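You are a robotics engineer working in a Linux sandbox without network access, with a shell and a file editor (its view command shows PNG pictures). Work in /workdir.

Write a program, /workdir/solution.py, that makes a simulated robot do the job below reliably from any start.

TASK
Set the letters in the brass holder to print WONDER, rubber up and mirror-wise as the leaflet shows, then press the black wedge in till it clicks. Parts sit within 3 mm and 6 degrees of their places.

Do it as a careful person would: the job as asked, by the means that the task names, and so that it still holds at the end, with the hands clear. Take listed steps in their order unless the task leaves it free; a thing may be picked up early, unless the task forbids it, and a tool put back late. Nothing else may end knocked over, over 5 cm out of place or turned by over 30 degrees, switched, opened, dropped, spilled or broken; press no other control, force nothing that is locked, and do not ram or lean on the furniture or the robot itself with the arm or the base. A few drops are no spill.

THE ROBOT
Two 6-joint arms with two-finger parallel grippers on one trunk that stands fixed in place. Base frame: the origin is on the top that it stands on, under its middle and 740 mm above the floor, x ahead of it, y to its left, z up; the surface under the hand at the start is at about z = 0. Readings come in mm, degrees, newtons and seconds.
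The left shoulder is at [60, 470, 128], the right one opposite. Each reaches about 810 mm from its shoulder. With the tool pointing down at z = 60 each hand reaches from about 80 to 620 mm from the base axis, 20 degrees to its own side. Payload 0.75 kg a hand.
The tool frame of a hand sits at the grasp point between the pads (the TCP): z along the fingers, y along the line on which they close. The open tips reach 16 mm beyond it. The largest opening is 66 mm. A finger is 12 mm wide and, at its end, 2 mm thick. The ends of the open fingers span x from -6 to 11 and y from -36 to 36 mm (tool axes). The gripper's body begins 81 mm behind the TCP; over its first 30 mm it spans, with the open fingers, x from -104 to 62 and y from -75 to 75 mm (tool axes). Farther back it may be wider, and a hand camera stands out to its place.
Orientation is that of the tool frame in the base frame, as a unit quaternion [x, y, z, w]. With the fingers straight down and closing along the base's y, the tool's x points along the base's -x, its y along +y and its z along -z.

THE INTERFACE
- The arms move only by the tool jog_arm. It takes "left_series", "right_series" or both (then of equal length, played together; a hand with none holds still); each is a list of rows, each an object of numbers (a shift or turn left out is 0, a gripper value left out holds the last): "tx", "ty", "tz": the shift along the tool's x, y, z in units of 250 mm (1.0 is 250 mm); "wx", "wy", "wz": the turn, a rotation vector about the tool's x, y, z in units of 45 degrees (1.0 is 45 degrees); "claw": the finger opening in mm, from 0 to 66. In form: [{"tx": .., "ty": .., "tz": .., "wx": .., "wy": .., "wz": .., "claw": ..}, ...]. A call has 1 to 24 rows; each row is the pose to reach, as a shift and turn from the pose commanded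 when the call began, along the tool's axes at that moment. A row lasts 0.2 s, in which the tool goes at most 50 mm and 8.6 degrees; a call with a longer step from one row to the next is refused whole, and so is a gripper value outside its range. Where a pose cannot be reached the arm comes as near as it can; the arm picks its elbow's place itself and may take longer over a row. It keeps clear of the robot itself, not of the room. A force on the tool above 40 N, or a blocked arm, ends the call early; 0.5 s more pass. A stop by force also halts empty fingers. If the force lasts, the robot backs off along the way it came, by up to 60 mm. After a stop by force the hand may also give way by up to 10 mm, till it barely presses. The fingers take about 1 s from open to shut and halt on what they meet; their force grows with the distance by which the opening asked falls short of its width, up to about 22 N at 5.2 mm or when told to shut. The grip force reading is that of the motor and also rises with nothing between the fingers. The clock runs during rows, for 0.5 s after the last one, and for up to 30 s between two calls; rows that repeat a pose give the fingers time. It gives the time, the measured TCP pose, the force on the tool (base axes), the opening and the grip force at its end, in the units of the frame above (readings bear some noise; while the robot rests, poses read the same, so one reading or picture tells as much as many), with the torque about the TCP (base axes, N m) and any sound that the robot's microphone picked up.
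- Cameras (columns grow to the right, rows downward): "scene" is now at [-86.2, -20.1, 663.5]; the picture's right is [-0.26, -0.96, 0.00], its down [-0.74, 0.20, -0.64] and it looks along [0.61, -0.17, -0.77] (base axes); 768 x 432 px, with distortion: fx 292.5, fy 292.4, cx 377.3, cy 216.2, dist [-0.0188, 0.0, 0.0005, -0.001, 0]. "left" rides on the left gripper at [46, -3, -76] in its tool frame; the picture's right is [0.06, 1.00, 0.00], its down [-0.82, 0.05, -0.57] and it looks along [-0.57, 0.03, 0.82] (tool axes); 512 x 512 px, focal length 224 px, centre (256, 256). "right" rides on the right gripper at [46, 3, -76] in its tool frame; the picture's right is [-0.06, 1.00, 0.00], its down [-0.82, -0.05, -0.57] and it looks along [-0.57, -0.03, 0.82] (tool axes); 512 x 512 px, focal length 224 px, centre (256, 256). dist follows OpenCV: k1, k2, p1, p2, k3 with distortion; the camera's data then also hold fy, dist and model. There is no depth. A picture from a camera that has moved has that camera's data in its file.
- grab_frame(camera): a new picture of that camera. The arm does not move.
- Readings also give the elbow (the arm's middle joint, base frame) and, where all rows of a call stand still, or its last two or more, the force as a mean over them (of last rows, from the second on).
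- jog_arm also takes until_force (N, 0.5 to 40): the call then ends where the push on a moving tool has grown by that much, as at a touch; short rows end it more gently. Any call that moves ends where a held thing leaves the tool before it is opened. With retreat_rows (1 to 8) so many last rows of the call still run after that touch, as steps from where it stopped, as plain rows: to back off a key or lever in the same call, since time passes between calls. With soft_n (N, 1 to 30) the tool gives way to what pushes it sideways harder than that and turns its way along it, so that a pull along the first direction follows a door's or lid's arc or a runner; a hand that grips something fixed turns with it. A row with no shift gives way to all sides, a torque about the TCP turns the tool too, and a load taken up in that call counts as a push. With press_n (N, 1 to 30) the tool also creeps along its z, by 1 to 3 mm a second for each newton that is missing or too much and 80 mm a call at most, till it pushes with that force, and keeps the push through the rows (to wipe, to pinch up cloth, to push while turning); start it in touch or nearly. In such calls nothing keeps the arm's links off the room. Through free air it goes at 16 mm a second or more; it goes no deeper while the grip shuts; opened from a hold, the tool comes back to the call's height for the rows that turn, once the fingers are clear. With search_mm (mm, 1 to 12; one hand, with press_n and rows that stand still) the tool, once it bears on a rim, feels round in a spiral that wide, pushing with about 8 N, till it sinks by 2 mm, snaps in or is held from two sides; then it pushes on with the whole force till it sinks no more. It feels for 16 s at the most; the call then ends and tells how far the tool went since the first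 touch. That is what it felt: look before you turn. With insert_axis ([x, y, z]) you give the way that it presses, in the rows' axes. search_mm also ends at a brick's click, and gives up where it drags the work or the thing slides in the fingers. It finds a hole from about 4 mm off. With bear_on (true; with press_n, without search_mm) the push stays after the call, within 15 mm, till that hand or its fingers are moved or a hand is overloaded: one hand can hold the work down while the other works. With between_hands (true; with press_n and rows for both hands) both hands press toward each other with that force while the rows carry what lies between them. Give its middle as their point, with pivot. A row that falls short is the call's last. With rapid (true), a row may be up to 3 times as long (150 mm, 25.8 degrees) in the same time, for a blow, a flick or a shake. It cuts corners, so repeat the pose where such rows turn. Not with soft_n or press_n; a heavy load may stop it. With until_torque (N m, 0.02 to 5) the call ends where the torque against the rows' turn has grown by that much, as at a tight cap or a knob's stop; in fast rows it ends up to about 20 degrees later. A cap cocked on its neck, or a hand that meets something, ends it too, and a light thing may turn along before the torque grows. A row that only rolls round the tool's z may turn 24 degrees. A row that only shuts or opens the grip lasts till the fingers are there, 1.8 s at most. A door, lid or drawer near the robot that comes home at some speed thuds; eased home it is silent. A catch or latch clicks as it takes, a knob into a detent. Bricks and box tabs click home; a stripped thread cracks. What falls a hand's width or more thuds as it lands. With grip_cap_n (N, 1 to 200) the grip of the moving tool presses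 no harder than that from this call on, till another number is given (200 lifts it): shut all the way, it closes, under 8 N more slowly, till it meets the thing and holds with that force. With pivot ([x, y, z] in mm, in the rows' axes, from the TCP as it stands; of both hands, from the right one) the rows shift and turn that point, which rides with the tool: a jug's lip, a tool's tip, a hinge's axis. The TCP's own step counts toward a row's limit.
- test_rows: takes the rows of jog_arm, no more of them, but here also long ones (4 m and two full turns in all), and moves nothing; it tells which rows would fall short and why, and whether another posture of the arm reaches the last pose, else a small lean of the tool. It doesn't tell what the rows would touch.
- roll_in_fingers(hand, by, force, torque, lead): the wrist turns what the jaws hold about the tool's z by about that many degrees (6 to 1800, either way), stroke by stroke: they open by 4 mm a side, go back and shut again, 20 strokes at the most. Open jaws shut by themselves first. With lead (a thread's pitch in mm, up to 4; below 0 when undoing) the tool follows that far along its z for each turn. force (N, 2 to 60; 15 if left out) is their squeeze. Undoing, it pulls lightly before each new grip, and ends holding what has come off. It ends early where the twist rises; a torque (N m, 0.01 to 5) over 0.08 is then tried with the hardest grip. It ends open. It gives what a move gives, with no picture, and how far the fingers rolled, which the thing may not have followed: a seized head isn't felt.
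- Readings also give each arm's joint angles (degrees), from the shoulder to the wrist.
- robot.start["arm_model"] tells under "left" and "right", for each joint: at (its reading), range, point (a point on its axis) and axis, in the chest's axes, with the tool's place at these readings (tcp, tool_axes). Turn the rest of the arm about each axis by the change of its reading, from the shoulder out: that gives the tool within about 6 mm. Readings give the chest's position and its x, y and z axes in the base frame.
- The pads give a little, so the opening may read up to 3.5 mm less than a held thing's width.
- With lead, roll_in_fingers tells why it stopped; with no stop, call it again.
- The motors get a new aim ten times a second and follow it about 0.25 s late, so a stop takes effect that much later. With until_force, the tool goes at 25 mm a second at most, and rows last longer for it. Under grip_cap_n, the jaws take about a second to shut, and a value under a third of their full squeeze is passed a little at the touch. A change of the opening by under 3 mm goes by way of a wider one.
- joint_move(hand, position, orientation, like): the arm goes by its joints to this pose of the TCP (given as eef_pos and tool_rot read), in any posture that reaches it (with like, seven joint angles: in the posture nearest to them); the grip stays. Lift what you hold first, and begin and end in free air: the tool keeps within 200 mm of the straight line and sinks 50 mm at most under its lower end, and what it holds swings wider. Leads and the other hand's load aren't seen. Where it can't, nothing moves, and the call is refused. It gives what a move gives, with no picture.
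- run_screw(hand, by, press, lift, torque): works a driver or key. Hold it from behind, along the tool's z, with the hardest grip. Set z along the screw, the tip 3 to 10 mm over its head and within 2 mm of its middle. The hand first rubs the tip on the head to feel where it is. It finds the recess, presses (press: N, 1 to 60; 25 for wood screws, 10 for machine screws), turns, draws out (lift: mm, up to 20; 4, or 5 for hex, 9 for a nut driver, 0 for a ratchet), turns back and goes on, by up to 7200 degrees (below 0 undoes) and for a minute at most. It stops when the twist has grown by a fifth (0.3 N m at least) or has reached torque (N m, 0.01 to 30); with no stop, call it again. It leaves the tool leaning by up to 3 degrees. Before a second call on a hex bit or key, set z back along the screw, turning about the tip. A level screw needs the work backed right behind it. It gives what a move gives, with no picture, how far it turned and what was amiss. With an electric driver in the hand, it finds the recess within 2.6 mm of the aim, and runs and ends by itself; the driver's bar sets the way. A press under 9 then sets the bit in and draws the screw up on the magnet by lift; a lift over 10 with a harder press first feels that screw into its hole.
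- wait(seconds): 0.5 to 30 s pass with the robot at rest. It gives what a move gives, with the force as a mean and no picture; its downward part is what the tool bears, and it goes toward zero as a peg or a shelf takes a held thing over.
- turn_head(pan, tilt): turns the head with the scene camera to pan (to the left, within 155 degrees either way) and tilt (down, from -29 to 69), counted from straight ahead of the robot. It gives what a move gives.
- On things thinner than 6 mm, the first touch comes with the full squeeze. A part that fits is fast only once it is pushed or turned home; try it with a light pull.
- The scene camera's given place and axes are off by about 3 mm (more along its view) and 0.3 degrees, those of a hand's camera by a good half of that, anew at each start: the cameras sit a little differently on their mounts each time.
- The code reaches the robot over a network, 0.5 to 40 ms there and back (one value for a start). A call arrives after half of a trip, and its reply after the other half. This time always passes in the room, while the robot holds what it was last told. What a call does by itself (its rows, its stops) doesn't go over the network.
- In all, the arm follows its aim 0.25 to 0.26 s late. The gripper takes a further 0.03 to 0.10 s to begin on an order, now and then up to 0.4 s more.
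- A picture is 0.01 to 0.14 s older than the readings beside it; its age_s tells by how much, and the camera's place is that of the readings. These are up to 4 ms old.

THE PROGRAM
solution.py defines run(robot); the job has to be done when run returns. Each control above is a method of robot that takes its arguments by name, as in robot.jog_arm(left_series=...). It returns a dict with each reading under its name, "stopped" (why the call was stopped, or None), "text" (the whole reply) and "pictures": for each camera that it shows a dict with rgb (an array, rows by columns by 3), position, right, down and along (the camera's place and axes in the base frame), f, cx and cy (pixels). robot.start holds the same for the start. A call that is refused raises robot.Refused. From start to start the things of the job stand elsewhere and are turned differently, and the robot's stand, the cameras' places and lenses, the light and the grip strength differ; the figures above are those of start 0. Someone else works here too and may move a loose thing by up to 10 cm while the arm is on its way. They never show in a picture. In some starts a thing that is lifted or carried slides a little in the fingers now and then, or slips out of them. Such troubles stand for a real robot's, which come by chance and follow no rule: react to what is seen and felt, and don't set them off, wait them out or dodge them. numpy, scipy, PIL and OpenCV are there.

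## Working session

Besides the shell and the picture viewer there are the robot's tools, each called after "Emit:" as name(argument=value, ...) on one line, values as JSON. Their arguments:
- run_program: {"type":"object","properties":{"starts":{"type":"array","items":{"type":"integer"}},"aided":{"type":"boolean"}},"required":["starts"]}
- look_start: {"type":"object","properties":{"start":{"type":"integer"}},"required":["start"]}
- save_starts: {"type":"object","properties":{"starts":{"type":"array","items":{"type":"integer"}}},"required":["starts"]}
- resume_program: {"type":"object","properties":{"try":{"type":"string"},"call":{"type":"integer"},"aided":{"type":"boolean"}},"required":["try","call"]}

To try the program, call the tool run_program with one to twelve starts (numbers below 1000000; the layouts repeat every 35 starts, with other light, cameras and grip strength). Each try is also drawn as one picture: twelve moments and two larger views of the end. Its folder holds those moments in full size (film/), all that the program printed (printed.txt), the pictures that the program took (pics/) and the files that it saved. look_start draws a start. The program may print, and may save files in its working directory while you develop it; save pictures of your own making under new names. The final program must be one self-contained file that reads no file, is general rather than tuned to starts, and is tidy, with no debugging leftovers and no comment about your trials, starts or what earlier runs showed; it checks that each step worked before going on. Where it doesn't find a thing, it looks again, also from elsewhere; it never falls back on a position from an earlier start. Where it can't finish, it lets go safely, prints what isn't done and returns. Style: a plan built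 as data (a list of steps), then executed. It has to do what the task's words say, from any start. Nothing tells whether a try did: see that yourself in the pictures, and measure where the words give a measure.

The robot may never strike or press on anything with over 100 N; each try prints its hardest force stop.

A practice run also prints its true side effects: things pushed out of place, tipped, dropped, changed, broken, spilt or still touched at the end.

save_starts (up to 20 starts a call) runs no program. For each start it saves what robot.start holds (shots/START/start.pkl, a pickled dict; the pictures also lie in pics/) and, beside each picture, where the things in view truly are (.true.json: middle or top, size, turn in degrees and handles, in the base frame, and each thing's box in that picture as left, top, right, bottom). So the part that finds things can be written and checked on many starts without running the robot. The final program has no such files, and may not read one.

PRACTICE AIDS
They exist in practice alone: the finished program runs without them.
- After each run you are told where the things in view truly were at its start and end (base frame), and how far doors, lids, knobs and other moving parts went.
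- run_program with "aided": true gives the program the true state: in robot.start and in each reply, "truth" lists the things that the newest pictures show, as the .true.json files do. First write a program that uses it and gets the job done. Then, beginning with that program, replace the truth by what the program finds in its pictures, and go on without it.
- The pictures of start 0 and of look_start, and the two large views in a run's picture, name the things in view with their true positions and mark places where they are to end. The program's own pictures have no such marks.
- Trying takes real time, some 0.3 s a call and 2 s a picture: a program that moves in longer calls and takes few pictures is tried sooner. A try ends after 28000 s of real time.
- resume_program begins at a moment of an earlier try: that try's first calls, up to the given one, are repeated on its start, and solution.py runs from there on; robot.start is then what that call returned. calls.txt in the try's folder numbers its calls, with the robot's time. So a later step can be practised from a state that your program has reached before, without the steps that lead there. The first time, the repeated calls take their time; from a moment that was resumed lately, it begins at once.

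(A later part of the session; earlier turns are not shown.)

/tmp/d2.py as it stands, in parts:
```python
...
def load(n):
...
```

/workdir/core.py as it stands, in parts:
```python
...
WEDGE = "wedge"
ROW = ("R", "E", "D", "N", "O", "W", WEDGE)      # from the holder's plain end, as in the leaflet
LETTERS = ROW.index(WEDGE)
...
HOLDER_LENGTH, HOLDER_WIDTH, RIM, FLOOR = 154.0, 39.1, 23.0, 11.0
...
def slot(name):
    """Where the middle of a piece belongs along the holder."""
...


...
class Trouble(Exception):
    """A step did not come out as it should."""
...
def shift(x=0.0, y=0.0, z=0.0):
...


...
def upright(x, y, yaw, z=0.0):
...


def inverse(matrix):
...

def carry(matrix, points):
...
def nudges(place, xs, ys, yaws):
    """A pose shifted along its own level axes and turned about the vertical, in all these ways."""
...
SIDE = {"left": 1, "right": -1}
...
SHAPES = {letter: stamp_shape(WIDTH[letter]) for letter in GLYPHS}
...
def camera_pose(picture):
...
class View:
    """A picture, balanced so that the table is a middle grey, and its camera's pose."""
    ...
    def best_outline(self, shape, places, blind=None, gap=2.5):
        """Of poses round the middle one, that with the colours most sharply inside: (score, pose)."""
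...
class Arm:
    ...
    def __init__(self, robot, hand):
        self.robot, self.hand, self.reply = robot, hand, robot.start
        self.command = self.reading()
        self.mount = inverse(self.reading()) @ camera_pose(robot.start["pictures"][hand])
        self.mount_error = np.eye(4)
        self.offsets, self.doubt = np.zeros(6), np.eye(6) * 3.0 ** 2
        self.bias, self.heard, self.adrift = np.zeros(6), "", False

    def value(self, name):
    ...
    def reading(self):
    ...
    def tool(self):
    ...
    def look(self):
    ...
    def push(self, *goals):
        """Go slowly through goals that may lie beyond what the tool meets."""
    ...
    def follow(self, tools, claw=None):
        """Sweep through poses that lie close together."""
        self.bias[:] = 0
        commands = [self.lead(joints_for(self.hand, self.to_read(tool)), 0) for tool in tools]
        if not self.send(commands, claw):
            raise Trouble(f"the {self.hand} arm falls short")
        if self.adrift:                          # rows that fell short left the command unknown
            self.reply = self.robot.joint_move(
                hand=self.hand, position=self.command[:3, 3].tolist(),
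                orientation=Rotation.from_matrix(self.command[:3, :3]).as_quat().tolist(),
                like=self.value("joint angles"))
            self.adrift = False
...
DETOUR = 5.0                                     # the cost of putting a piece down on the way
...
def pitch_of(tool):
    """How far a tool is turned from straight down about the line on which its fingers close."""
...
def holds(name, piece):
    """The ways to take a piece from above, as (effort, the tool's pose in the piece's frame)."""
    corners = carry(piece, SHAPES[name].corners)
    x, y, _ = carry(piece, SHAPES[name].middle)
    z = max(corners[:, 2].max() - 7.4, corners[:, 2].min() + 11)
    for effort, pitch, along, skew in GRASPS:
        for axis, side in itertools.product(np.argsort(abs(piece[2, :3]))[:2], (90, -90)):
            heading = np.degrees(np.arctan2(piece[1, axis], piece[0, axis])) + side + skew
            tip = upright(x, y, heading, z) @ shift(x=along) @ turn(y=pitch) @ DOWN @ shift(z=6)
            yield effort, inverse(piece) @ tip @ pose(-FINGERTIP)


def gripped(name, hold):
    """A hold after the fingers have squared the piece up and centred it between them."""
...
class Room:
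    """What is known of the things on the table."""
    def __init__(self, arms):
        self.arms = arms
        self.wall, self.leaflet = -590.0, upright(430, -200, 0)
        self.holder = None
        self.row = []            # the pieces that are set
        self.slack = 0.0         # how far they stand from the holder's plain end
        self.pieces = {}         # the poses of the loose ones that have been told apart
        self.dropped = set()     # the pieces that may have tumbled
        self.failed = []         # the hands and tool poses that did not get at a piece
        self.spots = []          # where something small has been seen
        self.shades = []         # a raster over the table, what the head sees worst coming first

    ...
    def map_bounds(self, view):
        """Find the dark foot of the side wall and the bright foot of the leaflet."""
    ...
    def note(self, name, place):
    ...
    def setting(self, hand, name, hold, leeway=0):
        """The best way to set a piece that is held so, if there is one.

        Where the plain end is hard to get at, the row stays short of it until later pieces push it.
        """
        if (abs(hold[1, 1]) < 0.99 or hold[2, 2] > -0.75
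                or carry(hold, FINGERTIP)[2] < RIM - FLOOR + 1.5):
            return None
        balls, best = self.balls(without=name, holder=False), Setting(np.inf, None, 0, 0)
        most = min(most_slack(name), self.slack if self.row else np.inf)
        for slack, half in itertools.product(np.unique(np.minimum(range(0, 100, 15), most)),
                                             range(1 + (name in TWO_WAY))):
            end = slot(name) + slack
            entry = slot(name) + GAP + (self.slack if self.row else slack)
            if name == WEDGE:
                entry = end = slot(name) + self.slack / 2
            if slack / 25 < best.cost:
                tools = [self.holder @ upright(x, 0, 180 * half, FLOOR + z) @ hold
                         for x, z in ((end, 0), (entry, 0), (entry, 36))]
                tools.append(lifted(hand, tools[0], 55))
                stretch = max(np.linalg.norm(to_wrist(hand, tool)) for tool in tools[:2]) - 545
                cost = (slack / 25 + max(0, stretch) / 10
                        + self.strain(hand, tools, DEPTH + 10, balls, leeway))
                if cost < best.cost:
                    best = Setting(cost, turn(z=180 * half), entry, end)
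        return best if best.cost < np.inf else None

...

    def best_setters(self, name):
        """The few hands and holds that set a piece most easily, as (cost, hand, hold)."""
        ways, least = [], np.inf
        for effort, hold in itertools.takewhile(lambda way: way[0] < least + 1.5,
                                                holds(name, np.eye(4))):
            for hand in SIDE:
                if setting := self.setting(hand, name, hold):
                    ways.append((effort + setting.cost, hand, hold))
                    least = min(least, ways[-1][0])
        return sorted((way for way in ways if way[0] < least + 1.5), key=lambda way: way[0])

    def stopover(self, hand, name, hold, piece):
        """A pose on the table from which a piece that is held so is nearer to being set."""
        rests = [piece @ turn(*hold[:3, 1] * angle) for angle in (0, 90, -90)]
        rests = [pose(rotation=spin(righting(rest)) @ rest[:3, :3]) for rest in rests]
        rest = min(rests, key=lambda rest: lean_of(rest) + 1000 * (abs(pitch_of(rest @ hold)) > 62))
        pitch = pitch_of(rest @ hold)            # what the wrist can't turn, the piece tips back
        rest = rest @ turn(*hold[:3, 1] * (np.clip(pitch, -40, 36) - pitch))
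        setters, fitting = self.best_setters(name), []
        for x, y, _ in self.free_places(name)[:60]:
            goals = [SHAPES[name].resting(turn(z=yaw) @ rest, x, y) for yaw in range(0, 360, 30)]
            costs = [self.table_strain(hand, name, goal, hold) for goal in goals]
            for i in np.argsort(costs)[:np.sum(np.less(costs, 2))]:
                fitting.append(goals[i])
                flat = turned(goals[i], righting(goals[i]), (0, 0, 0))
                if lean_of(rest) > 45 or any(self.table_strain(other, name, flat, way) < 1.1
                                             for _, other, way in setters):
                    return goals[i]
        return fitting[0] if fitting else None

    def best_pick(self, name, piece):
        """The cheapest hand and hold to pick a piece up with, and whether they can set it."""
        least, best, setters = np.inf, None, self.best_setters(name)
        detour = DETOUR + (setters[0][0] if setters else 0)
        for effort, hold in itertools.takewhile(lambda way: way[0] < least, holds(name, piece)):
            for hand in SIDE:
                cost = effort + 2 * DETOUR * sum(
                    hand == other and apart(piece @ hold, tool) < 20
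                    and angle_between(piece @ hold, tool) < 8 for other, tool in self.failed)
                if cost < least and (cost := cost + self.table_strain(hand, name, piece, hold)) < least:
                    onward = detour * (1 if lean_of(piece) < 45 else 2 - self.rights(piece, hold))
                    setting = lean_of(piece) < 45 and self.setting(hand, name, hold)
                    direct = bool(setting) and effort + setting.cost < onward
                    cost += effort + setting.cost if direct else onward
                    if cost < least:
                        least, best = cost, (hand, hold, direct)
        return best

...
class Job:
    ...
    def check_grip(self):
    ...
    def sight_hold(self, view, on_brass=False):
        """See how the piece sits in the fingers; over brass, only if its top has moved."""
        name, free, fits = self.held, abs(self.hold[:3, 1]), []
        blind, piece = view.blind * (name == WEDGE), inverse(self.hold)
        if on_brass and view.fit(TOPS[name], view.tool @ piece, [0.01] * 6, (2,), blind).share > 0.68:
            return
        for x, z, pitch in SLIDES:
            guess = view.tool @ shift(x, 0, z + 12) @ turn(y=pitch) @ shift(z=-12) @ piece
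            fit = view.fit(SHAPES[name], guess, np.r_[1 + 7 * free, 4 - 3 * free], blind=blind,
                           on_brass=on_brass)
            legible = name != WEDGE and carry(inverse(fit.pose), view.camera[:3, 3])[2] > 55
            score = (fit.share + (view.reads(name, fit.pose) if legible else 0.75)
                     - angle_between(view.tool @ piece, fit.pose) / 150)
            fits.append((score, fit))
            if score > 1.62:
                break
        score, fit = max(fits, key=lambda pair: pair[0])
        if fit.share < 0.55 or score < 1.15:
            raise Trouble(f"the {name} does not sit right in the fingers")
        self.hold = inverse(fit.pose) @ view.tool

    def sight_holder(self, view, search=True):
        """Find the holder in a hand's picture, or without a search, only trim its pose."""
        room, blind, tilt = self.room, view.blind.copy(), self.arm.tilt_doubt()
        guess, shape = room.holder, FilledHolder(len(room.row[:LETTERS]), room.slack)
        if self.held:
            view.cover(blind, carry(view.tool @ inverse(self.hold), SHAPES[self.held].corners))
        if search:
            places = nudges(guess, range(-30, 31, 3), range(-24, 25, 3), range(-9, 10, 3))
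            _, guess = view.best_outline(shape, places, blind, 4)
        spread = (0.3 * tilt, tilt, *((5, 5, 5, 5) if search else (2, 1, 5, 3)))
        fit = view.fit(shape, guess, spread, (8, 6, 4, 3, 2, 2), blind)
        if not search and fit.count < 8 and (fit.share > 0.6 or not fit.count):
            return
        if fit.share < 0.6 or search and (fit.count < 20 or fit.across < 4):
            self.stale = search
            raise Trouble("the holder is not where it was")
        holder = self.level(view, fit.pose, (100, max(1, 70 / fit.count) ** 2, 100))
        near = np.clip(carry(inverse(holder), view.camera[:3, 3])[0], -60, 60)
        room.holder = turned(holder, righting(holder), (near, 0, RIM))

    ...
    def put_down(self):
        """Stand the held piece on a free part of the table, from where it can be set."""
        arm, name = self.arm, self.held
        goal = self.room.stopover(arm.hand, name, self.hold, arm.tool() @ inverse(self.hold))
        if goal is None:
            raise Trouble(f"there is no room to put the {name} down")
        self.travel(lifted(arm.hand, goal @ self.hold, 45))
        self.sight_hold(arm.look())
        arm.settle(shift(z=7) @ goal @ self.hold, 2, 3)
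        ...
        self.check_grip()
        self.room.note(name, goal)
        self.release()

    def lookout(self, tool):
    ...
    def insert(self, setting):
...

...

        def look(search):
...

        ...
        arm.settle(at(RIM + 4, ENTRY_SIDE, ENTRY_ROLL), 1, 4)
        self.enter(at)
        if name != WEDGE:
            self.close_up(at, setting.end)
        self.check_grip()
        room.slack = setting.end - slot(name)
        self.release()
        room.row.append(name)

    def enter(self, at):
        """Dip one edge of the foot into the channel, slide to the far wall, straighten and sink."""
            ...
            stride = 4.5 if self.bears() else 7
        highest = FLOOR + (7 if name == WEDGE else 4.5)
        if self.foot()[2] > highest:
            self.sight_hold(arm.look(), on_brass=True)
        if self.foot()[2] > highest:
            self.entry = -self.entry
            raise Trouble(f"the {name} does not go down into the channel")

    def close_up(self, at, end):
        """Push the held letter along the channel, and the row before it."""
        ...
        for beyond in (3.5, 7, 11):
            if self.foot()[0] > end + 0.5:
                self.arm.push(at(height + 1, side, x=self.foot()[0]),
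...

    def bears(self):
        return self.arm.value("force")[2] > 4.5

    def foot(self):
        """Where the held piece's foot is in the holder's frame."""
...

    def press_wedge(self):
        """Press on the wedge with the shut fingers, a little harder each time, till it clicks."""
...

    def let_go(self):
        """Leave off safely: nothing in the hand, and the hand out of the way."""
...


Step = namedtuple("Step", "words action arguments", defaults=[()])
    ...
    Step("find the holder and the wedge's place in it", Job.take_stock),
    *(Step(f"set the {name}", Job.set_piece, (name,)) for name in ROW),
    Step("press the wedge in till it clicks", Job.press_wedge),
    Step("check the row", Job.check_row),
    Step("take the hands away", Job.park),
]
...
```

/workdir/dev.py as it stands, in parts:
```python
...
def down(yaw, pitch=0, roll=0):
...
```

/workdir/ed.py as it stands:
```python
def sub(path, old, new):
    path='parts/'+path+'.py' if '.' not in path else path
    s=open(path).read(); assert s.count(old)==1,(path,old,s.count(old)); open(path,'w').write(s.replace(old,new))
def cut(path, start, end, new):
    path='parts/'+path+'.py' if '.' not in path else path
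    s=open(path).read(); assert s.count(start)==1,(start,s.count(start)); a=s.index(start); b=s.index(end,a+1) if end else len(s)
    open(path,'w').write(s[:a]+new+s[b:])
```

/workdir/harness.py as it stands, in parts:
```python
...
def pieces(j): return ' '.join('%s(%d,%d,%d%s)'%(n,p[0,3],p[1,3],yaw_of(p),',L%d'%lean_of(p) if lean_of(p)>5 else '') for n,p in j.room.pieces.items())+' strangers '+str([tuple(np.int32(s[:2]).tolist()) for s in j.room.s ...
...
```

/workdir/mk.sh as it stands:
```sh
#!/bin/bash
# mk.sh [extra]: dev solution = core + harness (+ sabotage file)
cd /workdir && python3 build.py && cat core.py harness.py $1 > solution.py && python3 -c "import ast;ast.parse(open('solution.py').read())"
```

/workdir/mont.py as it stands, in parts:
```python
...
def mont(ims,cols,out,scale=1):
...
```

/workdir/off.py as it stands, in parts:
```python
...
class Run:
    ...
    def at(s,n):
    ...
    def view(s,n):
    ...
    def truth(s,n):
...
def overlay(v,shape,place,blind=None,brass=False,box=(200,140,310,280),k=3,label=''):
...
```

View /workdir/my/m1.png

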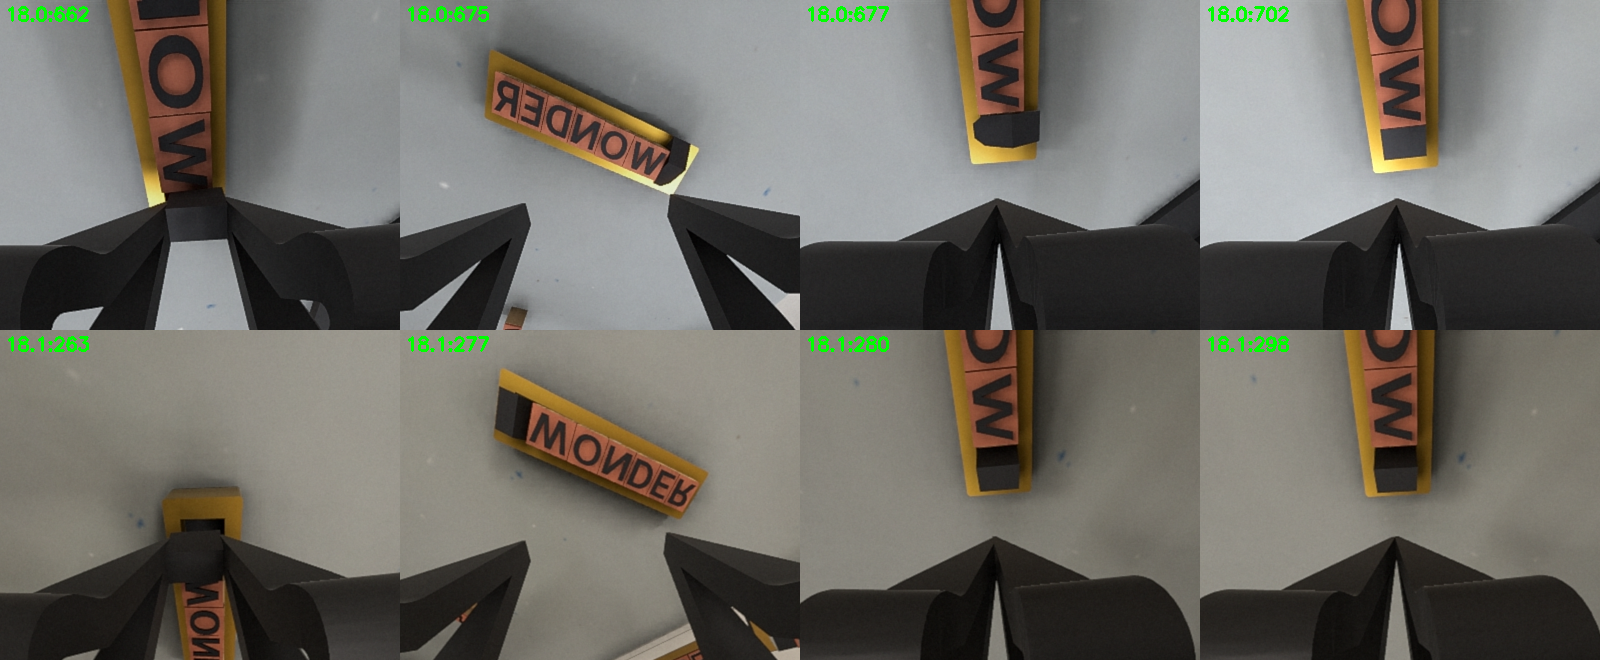

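```bash
cd /workdir && for f in runs/01[78]_*/res.txt; do echo "$f: $(awk '/ pick [A-Za-z]*$/{ph="pick"; nm=$NF} / insert /{ph="ins"; k=0} / put_down [A-Za-z]*$/{ph="put"} /sight_holder ->/{k++} /SLID/{s=$0; sub(/.*SLID/,"",s); gsub(/[][]/," ",s); split(s,a," "); if (a[3]>2||a[3]<-2) printf "%s:%s%s(%.0f) ", nm, ph, (ph=="ins"?k:""), a[3]}' $f)" | cut -c1-330; done
cat > q3.py <<'E'
from off import *
import glob
ims=[]
for f in sorted(glob.glob('runs/018_*/rec.pkl')):
    run=f.split('/')[1]; r=None
    for n,name,a,k,st in pickle.load(open(f,'rb')):
        if name=='sight_hold' and st['held']==WEDGE:
            r=r or Run(run); v=r.view(n); v.camera=st['camera']; v.tool=st['tool']
            if not k: hold=st['hold']
            piece=inverse(hold); out=[]
            for z in (0,3,6):
                g=shift(z=-z)@v.tool@piece
                fit=v.fit(SHAPES[WEDGE],g,(0.5,1,0.5,0.7,0.5,2),(3,2,2),blind=v.blind)
                out.append('%s %.2f n%d'%((inverse(v.tool@piece)@fit.pose)[:3,3],fit.share,fit.count))
            print(run,n,k,'truez',r.truth(n).get('locking wedge',{}).get('foot_top_z'),'estz %.1f'%(v.tool@piece)[2,3],*out)
            ims.append(overlay(v,SHAPES[WEDGE],v.tool@piece,v.blind,box=(200,160,310,270),k=2,label=run[9:]+':%d'%n))
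mont(ims,7,'my/m1.png',1)
E
python3 q3.py
```

```text
runs/017_start0/res.txt: R:pick(-3) 
runs/017_start1/res.txt: 
runs/017_start2/res.txt: D:ins0(-3) W:ins1(-2) 
runs/017_start3/res.txt: W:ins0(-2) 
runs/017_start5/res.txt: E:ins0(-4) D:ins0(-2) D:ins0(-9) D:ins0(-4) 
runs/017_start6/res.txt: R:ins1(-4) 
runs/018_start0/res.txt: wedge:ins1(-4) 
runs/018_start1/res.txt: wedge:ins1(4) 
runs/018_start21/res.txt: D:put(-3) 
runs/018_start5/res.txt: R:ins0(-2) 
runs/018_start6/res.txt: E:put(-4) E:ins1(-2) 
runs/018_start9/res.txt: wedge:ins1(2) 
018_start0 655 {} truez [60.0, 88.0] estz 58.4 [-0.5 -0.  -0.4] 1.00 n18 [-0.5 -0.  -0.8] 1.00 n18 [ 0.7  0.  -3.9] 0.53 n9
018_start0 658 {'on_brass': True} truez [59.0, 87.0] estz 58.0 [-0.5 -0.  -0.3] 1.00 n18 [-0.5 -0.  -0.7] 1.00 n18 [ 0.8 -0.  -4.1] 0.53 n9
018_start0 662 {'on_brass': True} truez [29.0, 59.0] estz 28.7 [ 0.5 -0.  -1.5] 0.61 n11 [ 0.6 -0.3 -1.9] 0.68 n13 [-0.2 -0.1 -6. ] 0.06 n1
018_start1 240 {} truez [58.0, 86.0] estz 59.1 [-1.1 -0.   0.4] 1.00 n19 [-0.6  0.1 -3. ] 0.11 n2 [-0.1  0.3 -6. ] 0.06 n1
018_start1 242 {} truez [48.0, 76.0] estz 48.2 [-0. -0. -0.] 1.00 n19 [-0.1 -0.  -0.4] 1.00 n19 [-0.1  0.  -6. ] 0.00 n0
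018_start1 256 {} truez [59.0, 87.0] estz 58.9 [-1.2 -0.   0.6] 1.00 n18 [-0.  0. -3.] 0.00 n0 [-0.3 -0.4 -6. ] 0.06 n1
018_start1 259 {'on_brass': True} truez [58.0, 86.0] estz 57.7 [-1.  -0.   0.8] 0.78 n14 [ 0.1 -0.  -3.2] 0.41 n7 [-0.6 -0.2 -4.9] 0.47 n8
018_start1 263 {'on_brass': True} truez [29.0, 59.0] estz 29.8 [-0.8 -0.   1. ] 0.22 n4 [-0.  -0.3 -3. ] 0.00 n0 [-0.  -0.5 -6. ] 0.00 n0
018_start5 352 {} truez [61.0, 90.0] estz 60.8 [ 0.9  0.1 -0.1] 1.00 n20 [ 0.8  0.2 -0.2] 1.00 n21 [ 0.6  0.1 -6. ] 0.29 n6
018_start5 375 {} truez [65.0, 93.0] estz 63.7 [-0.8 -0.   0.7] 1.00 n16 [-0.5 -0.2 -3. ] 0.11 n2 [-0.   0.1 -6. ] 0.06 n1
018_start5 377 {'on_brass': True} truez [56.0, 84.0] estz 54.6 [-0.7 -0.   0.8] 1.00 n16 [-0.6 -0.2 -3. ] 0.11 n2 [-0.6 -0.3 -6. ] 0.11 n2
018_start5 382 {'on_brass': True} truez [27.0, 57.0] estz 27.8 [-0.7 -0.   0.8] 0.56 n9 [ 0.2  0.1 -3. ] 0.06 n1 [ 0.5  0.3 -6.8] 0.16 n3
018_start5 394 {'on_brass': True} truez [22.0, 51.0] estz 21.6 [-0.5 -0.   1. ] 0.56 n9 [-0.4 -0.4 -3. ] 0.06 n1 [-0.6 -0.4 -6. ] 0.06 n1
018_start5 397 {'on_brass': True} truez [68.0, 98.0] estz 67.8 [-0.8 -0.   0.7] 1.00 n16 [-0.8 -0.2 -3. ] 0.11 n2 [-1.  -0.3 -5.9] 0.11 n2
018_start5 402 {'on_brass': True} truez [31.0, 61.0] estz 29.4 [ 1.1 -0.5  2.6] 0.89 n16 [-0.5 -0.3 -1.7] 0.47 n8 [ 0.  -0.6 -6. ] 0.11 n2
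018_start9 342 {} truez [60.0, 88.0] estz 57.5 [-0.4 -0.2 -0.1] 1.00 n19 [-0.3 -0.2 -0.3] 1.00 n19 [-0.2 -0.2 -6. ] 0.12 n2
018_start9 344 {'on_brass': True} truez [62.0, 90.0] estz 61.0 [-0.1 -0.2 -2. ] 1.00 n19 [-0.1 -0.2 -2.2] 1.00 n19 [-0.  -0.2 -2.5] 1.00 n19
018_start9 349 {'on_brass': True} truez [31.0, 61.0] estz 30.9 [-0.2 -0.2 -2. ] 0.58 n11 [-0.1 -0.1 -2.4] 0.58 n11 [-0.3 -0.2 -6.6] 0.47 n8
```

View /workdir/my/m1.png

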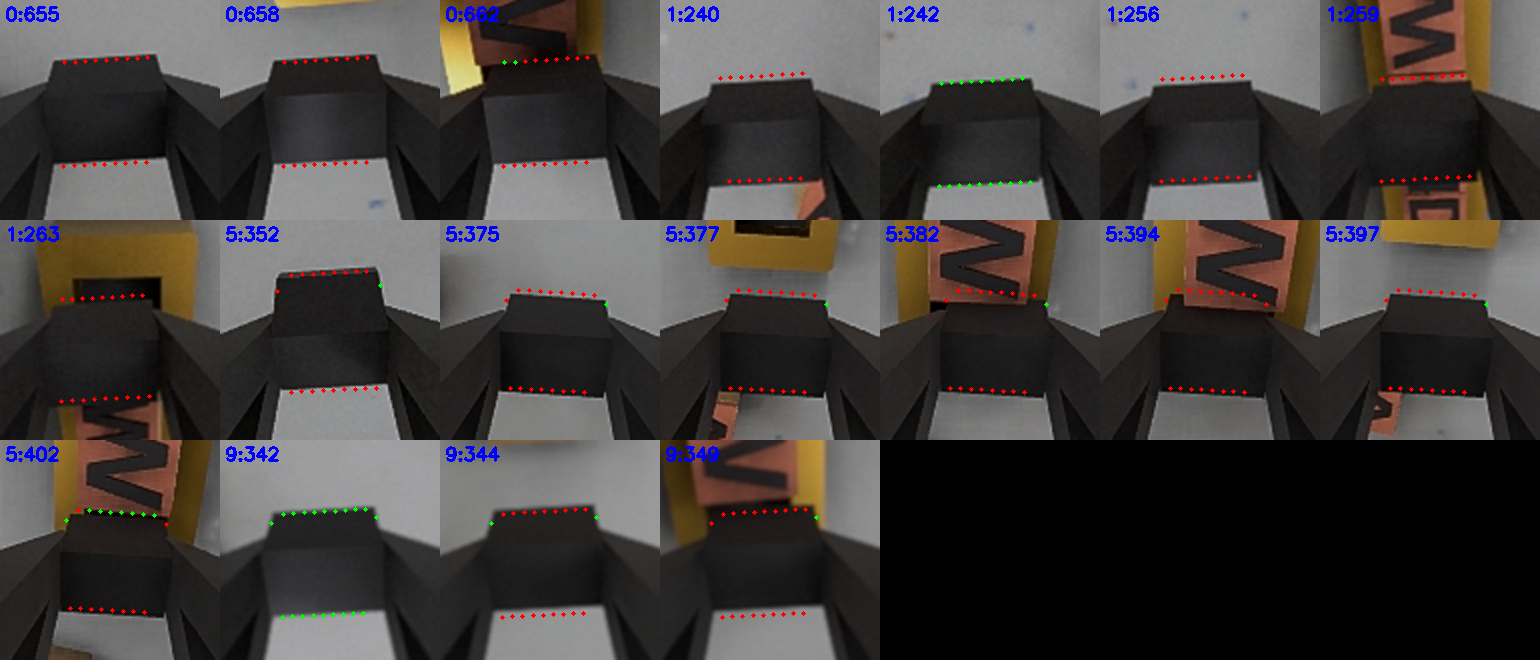

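```bash
cd /workdir && cp -r parts my/parts_ctx5a && cat > e1.py <<'E'
from ed import *
sub('p3','''                self.command = self.reading()
                raise Trouble''','''                self.command, self.adrift = self.reading(), True
                raise Trouble''')
sub('p3','''# rows that fell short left the command unknown''','''# a call that ended early left the command unknown''')
sub('p4','''    z = max(corners[:, 2].max() - 7.4, corners[:, 2].min() + 11)
''','''    z = corners[:, 2].min() + np.clip(np.ptp(corners[:, 2]) - 6, 11, 22)
''')
cut('p4','    def best_setters(self, name):','    def stopover(','''    def best_setters(self, name):
        """The few hands and holds that take and set a piece most easily, as (cost, hand, hold)."""
        ways, least = [], np.inf
        for effort, hold in itertools.takewhile(lambda way: 2 * way[0] < least + 2.5,
                                                holds(name, np.eye(4))):
            for hand in SIDE:
                if setting := self.setting(hand, name, hold):
                    ways.append((2 * effort + setting.cost, hand, hold))
                    least = min(least, ways[-1][0])
        return sorted((way for way in ways if way[0] < least + 2.5), key=lambda way: way[0])

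''')
sub('p4','''        detour = DETOUR + (setters[0][0] if setters else 0)
''','''        detour = DETOUR * (1 + self.stopovers.count(name)) + (setters[0][0] if setters else 0)
''')
sub('p4','''        self.failed = [] ''','''        self.stopovers = []      # the pieces that have been put down on the way
        self.failed = [] ''')
sub('p5','''        self.room.note(name, goal)
''','''        self.room.note(name, goal)
        self.room.stopovers.append(name)
''')
# holder search
cut('p5','''        if search:
            places = nudges(guess, range(-30''','''        if not search and fit.count < 8''','''        guesses, spread, fits = [guess], (0.3 * tilt, tilt, 2, 1, 5, 3), []
        if search:
            places = nudges(guess, range(-24, 25, 6), range(-24, 25, 3), range(-9, 10, 3))
            _, found = view.best_outline(shape, places, blind, 4)
            along = carry(inverse(found), guess[:3, 3])[0]
            guesses = [found @ shift(along + x) for x in sorted(range(-30, 31, 5), key=abs)]
            spread = (*spread[:2], 5, 5, 5, 5)
        for guess in guesses:
            fits.append(view.fit(shape, guess, spread, (8, 6, 4, 3, 2, 2), blind))
            if fits[-1].share > 0.9 and fits[-1].across >= 6:
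                break
        fit = max(fits, key=lambda fit: fit.share + min(fit.across, 6) / 30)
''')
sub('p5','''        blind, piece = view.blind * (name == WEDGE), inverse(self.hold)
''','''        if on_brass and name == WEDGE:
            return self.sight_wedge(view)
        blind, piece = view.blind * (name == WEDGE), inverse(self.hold)
''')
sub('p5','''    def sight_holder(self''','''    def sight_wedge(self, view):
        """Before dark things the held wedge shows no more than how far it has slid down."""
        fits = [view.fit(SHAPES[WEDGE], view.tool @ inverse(self.hold) @ shift(z=-z),
                         [0.01] * 5 + [1.5], (2, 2)) for z in (0, 2.5, 5, 7.5)]
        fit = max(fits, key=lambda fit: fit.share)
        if fit.share > max(0.4, fits[0].share + 0.15) or fits[0].share > 0.8:
            self.hold = inverse(fit.pose) @ view.tool

    def sight_holder(self''')
sub('p5','''        self.enter(at)
        if name != WEDGE:
            self.close_up(at, setting.end)
        self.check_grip()
        room.slack = setting.end - slot(name)
''','''        if name == WEDGE:
            self.press_home(at)
        else:
            self.enter(at)
            self.close_up(at, setting.end)
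            self.check_grip()
        room.slack = (setting.end - slot(name)) * (name != WEDGE)
''')
sub('p5','''        highest = FLOOR + (7 if name == WEDGE else 4.5)
        if self.foot()[2] > highest:
            self.sight_hold(arm.look(), on_brass=True)
        if self.foot()[2] > highest:
''','''        highest = FLOOR + (6 if name == WEDGE else 4.5)
        if self.foot()[2] > highest:
            self.sight_hold(arm.look(), on_brass=True)
        if self.foot()[2] > highest:
''')
sub('p5','''            if self.foot()[0] > end + 0.5:''','''            if self.foot()[0] > end + 2.5:''')
sub('p5','''    def bears(self):
        return self.arm.value("force")[2] > 4.5
''','''    def press_home(self, at):
        """Let the held wedge down into its gap and press, a little harder each time, till it clicks."""
        arm = self.arm
        arm.heard, self.direct = "", False       # if it fails, the wedge is taken up afresh
        try:
            self.enter(at)
            _, side, height = self.foot() * (1, self.entry, 1)
            for depth in np.arange(2, 18, 1.5):
                if "snap" not in arm.heard and not self.bears(26):
                    arm.push(at(height - depth, side))
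        except Trouble:
            if "snap" not in arm.heard:
                raise
        if "snap" not in arm.heard:
            raise Trouble("the wedge does not click")

    def bears(self, force=4.5):
        return self.arm.value("force")[2] > force
''')
cut('p5','    def press_wedge(self):','    def let_go(','')
sub('p5','''    *(Step(f"set the {name}", Job.set_piece, (name,)) for name in ROW),
    Step("press the wedge in till it clicks", Job.press_wedge),
    Step("check the row", Job.check_row),
''','''    *(Step(f"set the {name}", Job.set_piece, (name,)) for name in ROW[:LETTERS]),
    Step("press the wedge in till it clicks", Job.set_piece, (WEDGE,)),
''')
E
python3 e1.py && ./mk.sh && cat > q3.py <<'E'
from off import *
import glob
for f in sorted(glob.glob('runs/018_*/rec.pkl')):
    run=f.split('/')[1]; r=None; fresh=False
    for n,name,a,k,st in pickle.load(open(f,'rb')):
        if name=='sight_hold' and st['held']==WEDGE:
            if not k: fresh=True; continue
            r=r or Run(run); v=r.view(n); v.camera=st['camera']; v.tool=st['tool']
            if fresh: hold=st['hold']; fresh=False
            piece=inverse(hold); out=[]
            for off in (0,4):
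              for z in (0,2.5,5,7.5):
                g=v.tool@piece@shift(z=off-z)
                fit=v.fit(SHAPES[WEDGE],g,[0.01]*5+[1.5],(2,2))
                out.append('%5.1f %.2f;'%((inverse(v.tool@piece)@fit.pose)[2,3],fit.share))
              out.append('|')
            print(run[4:],n,*out)
E
python3 q3.py; cat g6.py | head -50
```

```text
start0 658   0.1 1.00;   0.1 1.00;  -5.0 0.11;  -7.5 0.11; |   4.0 0.00;   0.1 1.00;   0.1 1.00;  -3.5 0.10; |
start0 662   0.1 0.56;  -2.0 0.05;  -5.0 0.06;  -7.5 0.06; |   2.0 0.16;   0.1 0.56;   0.1 0.56;  -3.5 0.05; |
start1 259  -0.0 0.76;  -0.1 0.76;  -7.1 0.44;  -7.1 0.44; |   4.0 0.22;  -0.0 0.76;  -0.0 0.76;  -1.9 0.06; |
start1 263   0.0 0.24;  -2.2 0.00;  -5.0 0.00;  -7.5 0.00; |   2.8 0.11;   1.8 0.11;   0.0 0.24;  -3.5 0.00; |
start5 377   0.1 1.00;   0.0 1.00;  -5.0 0.11;  -7.5 0.11; |   5.2 0.11;   0.1 1.00;   0.0 1.00;  -3.5 0.11; |
start5 382   0.1 0.56;  -2.4 0.00;  -5.0 0.06;  -7.5 0.00; |   4.3 0.44;   0.1 0.56;   0.1 0.56;  -3.5 0.05; |
start5 394   0.0 0.56;  -2.3 0.06;  -5.0 0.06;  -7.5 0.06; |   6.5 0.42;   0.0 0.56;   0.0 0.56;  -3.5 0.05; |
start5 397   0.0 1.00;   0.0 1.00;  -5.0 0.11;  -7.5 0.11; |   4.0 0.00;   0.0 1.00;   0.0 1.00;  -3.5 0.11; |
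start5 402  -0.0 0.56;  -3.0 0.44;  -3.1 0.44;  -7.5 0.06; |   4.0 0.00;   0.0 0.56;  -0.0 0.56;  -3.0 0.44; |
start9 344  -1.8 1.00;  -1.8 1.00;  -5.0 0.12;  -7.5 0.12; |   4.0 0.00;   1.5 0.00;  -1.8 1.00;  -1.8 1.00; |
start9 349  -1.9 0.58;  -1.9 0.58;  -6.4 0.47;  -6.5 0.47; |   4.0 0.00;   1.5 0.00;  -1.9 0.58;  -1.9 0.58; |
import pickle
from core import *
from scipy.optimize import least_squares
np.set_printoptions(suppress=True,precision=1,linewidth=200)
res=[r for r in pickle.load(open('runs/014_start8/res.pkl','rb')) if 'body' in r[5]]; S=SHOULDER['right']*(1,1,0)
D=np.array([r[:5]+(r[6],) for r in res]); T=np.array([r[7] for r in res]); T[:,:3,3]-=S
# low, radial cases
for lo,hi in ((0,15),(15,30),(30,45)):
  for side in (0,180):
    m=(abs(wrap(D[:,2]-side))>=lo)&(abs(wrap(D[:,2]-side))<hi)&(D[:,4]<40)&(abs(D[:,3])>20)&(np.sign(D[:,3])==(1 if side==0 else -1))
    print(side,lo,[tuple(np.int32(d).tolist()) for d in D[m][np.argsort(D[m][:,5])][:7]])
# sphere model: hand spheres (x,|y|,z,r,opening share) against base spheres
def model(p):
    H=p[:-6].reshape(-1,4); B=p[-6:].reshape(-1,2); out=[]
    for i,(x,y,z,r) in enumerate(H):
        for s in (1,-1):
            q=np.c_[np.full(len(D),x),s*(y+(i<3)*D[:,0]/2),np.full(len(D),z)]
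            w=np.einsum('nij,nj->ni',T[:,:3,:3],q)+T[:,:3,3]
            for z0,R in B: out.append(np.linalg.norm(w-(0,0,z0),axis=1)-R-r)
    return np.min(out,0)
best=None; rng=np.random.default_rng(0)
for k in range(8):
    p0=np.array([3,2,10,8, 0,10,-20,18, 0,20,-55,25, 0,55,-95,30, 50,0,-80,20, -80,0,-108,35, 0,0,-150,40, 0,105,70,75,130,65],float)+rng.normal(0,4,34)*(k>0)
    f=least_squares(lambda p:np.r_[model(p),0.03*(p-p0)],p0,loss='soft_l1')
    e=model(f.x); print(np.percentile(e,[1,5,25,50,75,95,99]),f.cost)
    if best is None or f.cost<best.cost: best=f
print(best.x[:-6].reshape(-1,4),best.x[-6:])
```

```bash
cd /workdir && python3 - <<'E'
from ed import *
sub('p5','''        if fit.share > max(0.4, fits[0].share + 0.15) or fits[0].share > 0.8:
''','''        if fit.share > 0.5:
''')
E
./mk.sh; cat tab.py | head -20; cat > plan1.py <<'E'
import sys,pickle,time; from core import *; from tab import truth
np.set_printoptions(suppress=True,precision=1,linewidth=200)
NAMES={c:f'letter {c.lower()} stamp' for c in 'WONDERAS'}; NAMES['wedge']='locking wedge'
class A:
    def can_take(s,t): return True
def room_for(s):
    T=truth(s); st=pickle.load(open(f'shots/{s}/start.pkl','rb')); room=Room({h:A() for h in SIDE})
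    p=st['pictures']['scene']; room.map_bounds(View(p,camera_pose(p)))
    h=T['brass letter holder']; room.holder=upright(*h['centre'][:2],h['yaw'])
    for n,k in NAMES.items():
        if k in T: room.pieces[n]=upright(*T[k]['centre'][:2],T[k]['yaw'])
    return room
if __name__=='__main__':
  for s in map(int,sys.argv[1:]):
    room=room_for(s); out=[]; t=time.time()
    for name in ROW:
        if name not in room.pieces: out.append(name+'?'); room.row.append(name); continue
        txt=name[0]
        for k in range(5):
            piece=room.pieces[name]; way=room.best_pick(name,piece)
            if way is None: txt+=' NOPICK'; break
            hand,hold,direct=way; txt+=' %s%.0f'%(hand[0],pitch_of(hold)); hold=gripped(name,hold); del room.pieces[name]
            if direct:
                st=room.setting(hand,name,hold,8); txt+='(%.1f,%.0f)'%(st.cost,st.end-slot(name)); room.slack=st.end-slot(name); break
            goal=room.stopover(hand,name,hold,piece)
            if goal is None: txt+=' NOROOM'; break
            room.note(name,goal); room.stopovers.append(name); txt+='>'
        else: txt+=' LOOP'
        room.pieces.pop(name,None); room.row.append(name); out.append(txt)
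    print(s,'|'.join(out),'%.0fs'%(time.time()-t),flush=True)
E
(python3 plan1.py $(seq 0 2 34) > my/pa.txt & python3 plan1.py $(seq 1 2 34) > my/pb.txt; wait); sort -n my/pa.txt my/pb.txt
```

```text
import json,pickle,glob
import numpy as np
def truth(s):
    T={}
    for c in ['scene','left','right']:
        try: d=json.load(open(f'shots/{s}/pics/000_{c}.true.json'))
        except Exception: continue
        for t in d['things']:
            T.setdefault(t['name'],t)
    return T
if __name__=='__main__':
  for s in range(35):
    T=truth(s)
    d=pickle.load(open(f'shots/{s}/start.pkl','rb'))
    out=[]
    for n in ['brass letter holder']+[f'letter {c} stamp' for c in 'wonderas']+['locking wedge']:
        t=T.get(n)
        k='H' if 'holder' in n else ('K' if 'wedge' in n else n[7].upper())
        out.append(f"{k}({t['centre'][0]:.0f},{t['centre'][1]:.0f},{t['yaw']:.0f}{',T%d'%t['tilt'] if t['tilt'] else ''})" if t else f'{k}(-)')
    print(s,' '.join(out))
0 R r34(0.0,0)|E r12(0.0,0)|D r-0(0.0,0)|N r-0(0.0,0)|O r-0(0.0,0)|W r-0(0.0,0)|w r-0(1.1,0) 0s
1 R r-0(0.0,0)|E l-0> r-0(0.0,0)|D r-0(0.0,0)|N r-0(0.0,0)|O r-0(0.0,0)|W r-0(0.0,0)|w r-0(0.0,0) 0s
2 R r-0(0.0,0)|E r-0(0.0,0)|D r-0(0.0,0)|N r-0(0.0,0)|O r-0(0.0,0)|W r-0(0.0,0)|w r-0(0.0,0) 0s
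3 R r-0(0.0,0)|E r-0(0.0,0)|D r-0(0.0,0)|N r-0(0.0,0)|O r-0(0.0,0)|W r-0(0.0,0)|w r-0(0.0,0) 0s
4 R r-0(0.0,0)|E r-0(0.0,0)|D r-0(0.0,0)|N r-0(0.0,0)|O r-0(0.0,0)|W r-0(0.0,0)|w r-0(0.0,0) 0s
5 R r-0> l-12(0.5,0)|E l-0(0.5,0)|D r24(1.4,0)|N r-24(0.3,0)|O r12(1.9,0)|W r-12(0.3,0)|w r-0(1.8,0) 1s
6 R r24(0.0,0)|E r-0(0.0,0)|D r-0(0.0,0)|N r-0(0.0,0)|O r-0(0.0,0)|W r-0(0.0,0)|w r-0(0.0,0) 0s
7 R r-0(3.4,0)|E r-0(4.5,0)|D r-0> l-12(0.5,0)|N l-0(0.5,0)|O l-24(0.5,0)|W l-0(0.5,0)|w r-0> l12(0.5,0) 1s
8 R r-0(0.7,0)|E r-0(0.7,0)|D r-0(0.7,0)|N r-0(0.7,0)|O r-0(0.7,0)|W r-0(0.0,0)|w l-12(0.5,0) 0s
9 R r12(0.0,0)|E r12(0.0,0)|D r12(0.0,0)|N r-0(0.1,0)|O r-0(0.0,0)|W r-0(0.0,0)|w r-0(0.0,0) 0s
10 R r-12(0.0,0)|E r-12(0.0,0)|D r12(0.4,0)|N r12(1.3,0)|O r12(0.6,0)|W r34(0.0,0)|w r-0(1.1,0) 0s
11 R r-0(0.0,0)|E r-0(0.0,0)|D r-0(0.0,0)|N r-0(0.0,0)|O r-0(0.0,0)|W l-0> r-0(0.0,0)|w r-24(0.0,0) 0s
12 R r-0(0.0,0)|E r-0(0.0,0)|D r-0(0.0,0)|N r-0(0.0,0)|O r-0(0.0,0)|W r-12(0.8,0)|w r-0(0.0,0) 0s
13 R r-0(0.0,0)|E r-0(0.0,0)|D r-0(0.1,0)|N r-0(1.9,0)|O r12(0.0,0)|W r12(1.9,0)|w l-0(0.5,0) 0s
14 R r-0(0.0,0)|E r-0(0.0,0)|D r12(0.0,0)|N r-0(0.0,0)|O r-0(0.0,0)|W r-0(0.0,0)|w r-0(0.0,0) 0s
15 R r-0> l-0(0.5,0)|E l-0(0.5,0)|D r-0> l-12(0.5,0)|N l24(0.5,0)|O r-0> l-12(0.5,0)|W l-12(0.5,0)|w r-0> l12(0.5,0) 1s
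16 R r-0(0.0,0)|E r-0(0.0,0)|D r-12(0.9,0)|N r34> r-0(0.0,0)|O r-0(0.0,0)|W r-0(0.0,0)|w r-0(0.0,0) 0s
17 R r-24(0.0,0)|E r-0(0.0,0)|D r-0(0.0,0)|N r-0(0.0,0)|O r-0(0.0,0)|W r-0(0.0,0)|w r12(0.0,0) 0s
18 R r-0(0.0,0)|E r-0(0.0,0)|D r-0(0.0,0)|N r-0(0.0,0)|O r-0(0.0,0)|W r-0(0.0,0)|w r24(0.0,0) 0s
19 R r-0(0.0,0)|E r-0(0.0,0)|D r-0(0.0,0)|N r-0(0.0,0)|O r-0(0.0,0)|W r-12(0.0,0)|w r-0(0.0,0) 0s
20 R r12(0.0,0)|E r-0(0.0,0)|D r12(0.0,0)|N r-0(0.0,0)|O r-0(0.0,0)|W r-0(0.0,0)|w r-0(0.0,0) 0s
21 R r12(0.5,0)|E r12(1.4,0)|D l-0> r24(0.0,0)|N r24(0.8,0)|O r34(0.0,0)|W r24(4.1,0)|w l12(2.3,0) 1s
22 R r-0(0.0,0)|E r-0(0.0,0)|D r-0(0.0,0)|N r-0(0.0,0)|O r-0(0.0,0)|W r-0(0.0,0)|w r-0(0.0,0) 0s
23 R r-0> l12(0.5,0)|E l-0(0.5,0)|D l-0(0.5,0)|N r-0> l-12(0.5,0)|O r12(2.7,0)|W r-0(4.5,0)|w r-0(3.1,0) 1s
24 R r-0(0.0,0)|E r-0(0.0,0)|D r-0(0.0,0)|N r-0(0.0,0)|O r-0(0.0,0)|W r-0(0.0,0)|w r-0(0.0,0) 0s
25 R r-0(0.0,0)|E r-0(0.0,0)|D r-0(0.0,0)|N r-0(0.0,0)|O r-0(0.0,0)|W r12(0.0,0)|w r-0(0.0,0) 0s
26 R r-0(0.0,0)|E r-0(0.0,0)|D r-0(0.0,0)|N r-0(0.0,0)|O r-0(0.0,0)|W r-0(0.0,0)|w r-0(0.0,0) 0s
27 R r-0(0.0,0)|E r-0(0.0,0)|D r-0(0.0,0)|N r-0(0.0,0)|O r-0(0.0,0)|W r-0(0.0,0)|w r-12(0.0,0) 0s
28 R r12> r-0(0.0,0)|E r-0(0.0,0)|D r-0(0.0,0)|N r-0(0.0,0)|O r-0(0.0,0)|W r-0(0.0,0)|w r-0(0.0,0) 0s
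29 R r24(5.1,88)|E r-36(2.5,60)|D l12(2.4,45)|N r34(1.3,15)|O r-36(0.3,2)|W r24(1.2,0)|w r24(0.0,0) 2s
30 R r-0(0.0,0)|E l-0> r-0(0.0,0)|D r-12(0.4,0)|N r-0(0.0,0)|O r-12(0.0,0)|W r-0(0.0,0)|w r-0(0.0,0) 0s
31 R r-0(0.0,0)|E r-0(0.0,0)|D r-0(0.0,0)|N r-12(0.0,0)|O r-12(0.0,0)|W r12(1.0,0)|w r34(0.0,0) 0s
32 R r-0(0.0,0)|E r-12(0.0,0)|D r-0(0.0,0)|N r-0(0.0,0)|O r-0(0.0,0)|W r-0(0.0,0)|w r-0(0.0,0) 0s
33 R r-0(0.0,0)|E r-0(0.1,0)|D r-0(0.0,0)|N r-0(0.0,0)|O r-0(0.0,0)|W r-0(0.0,0)|w r-0(0.0,0) 0s
34 R r-0(0.0,0)|E l12> r-0(0.0,0)|D r-0(0.0,0)|N r-0(0.0,0)|O r-0(0.0,0)|W r-0(0.0,0)|w r-0(0.0,0) 0s
```

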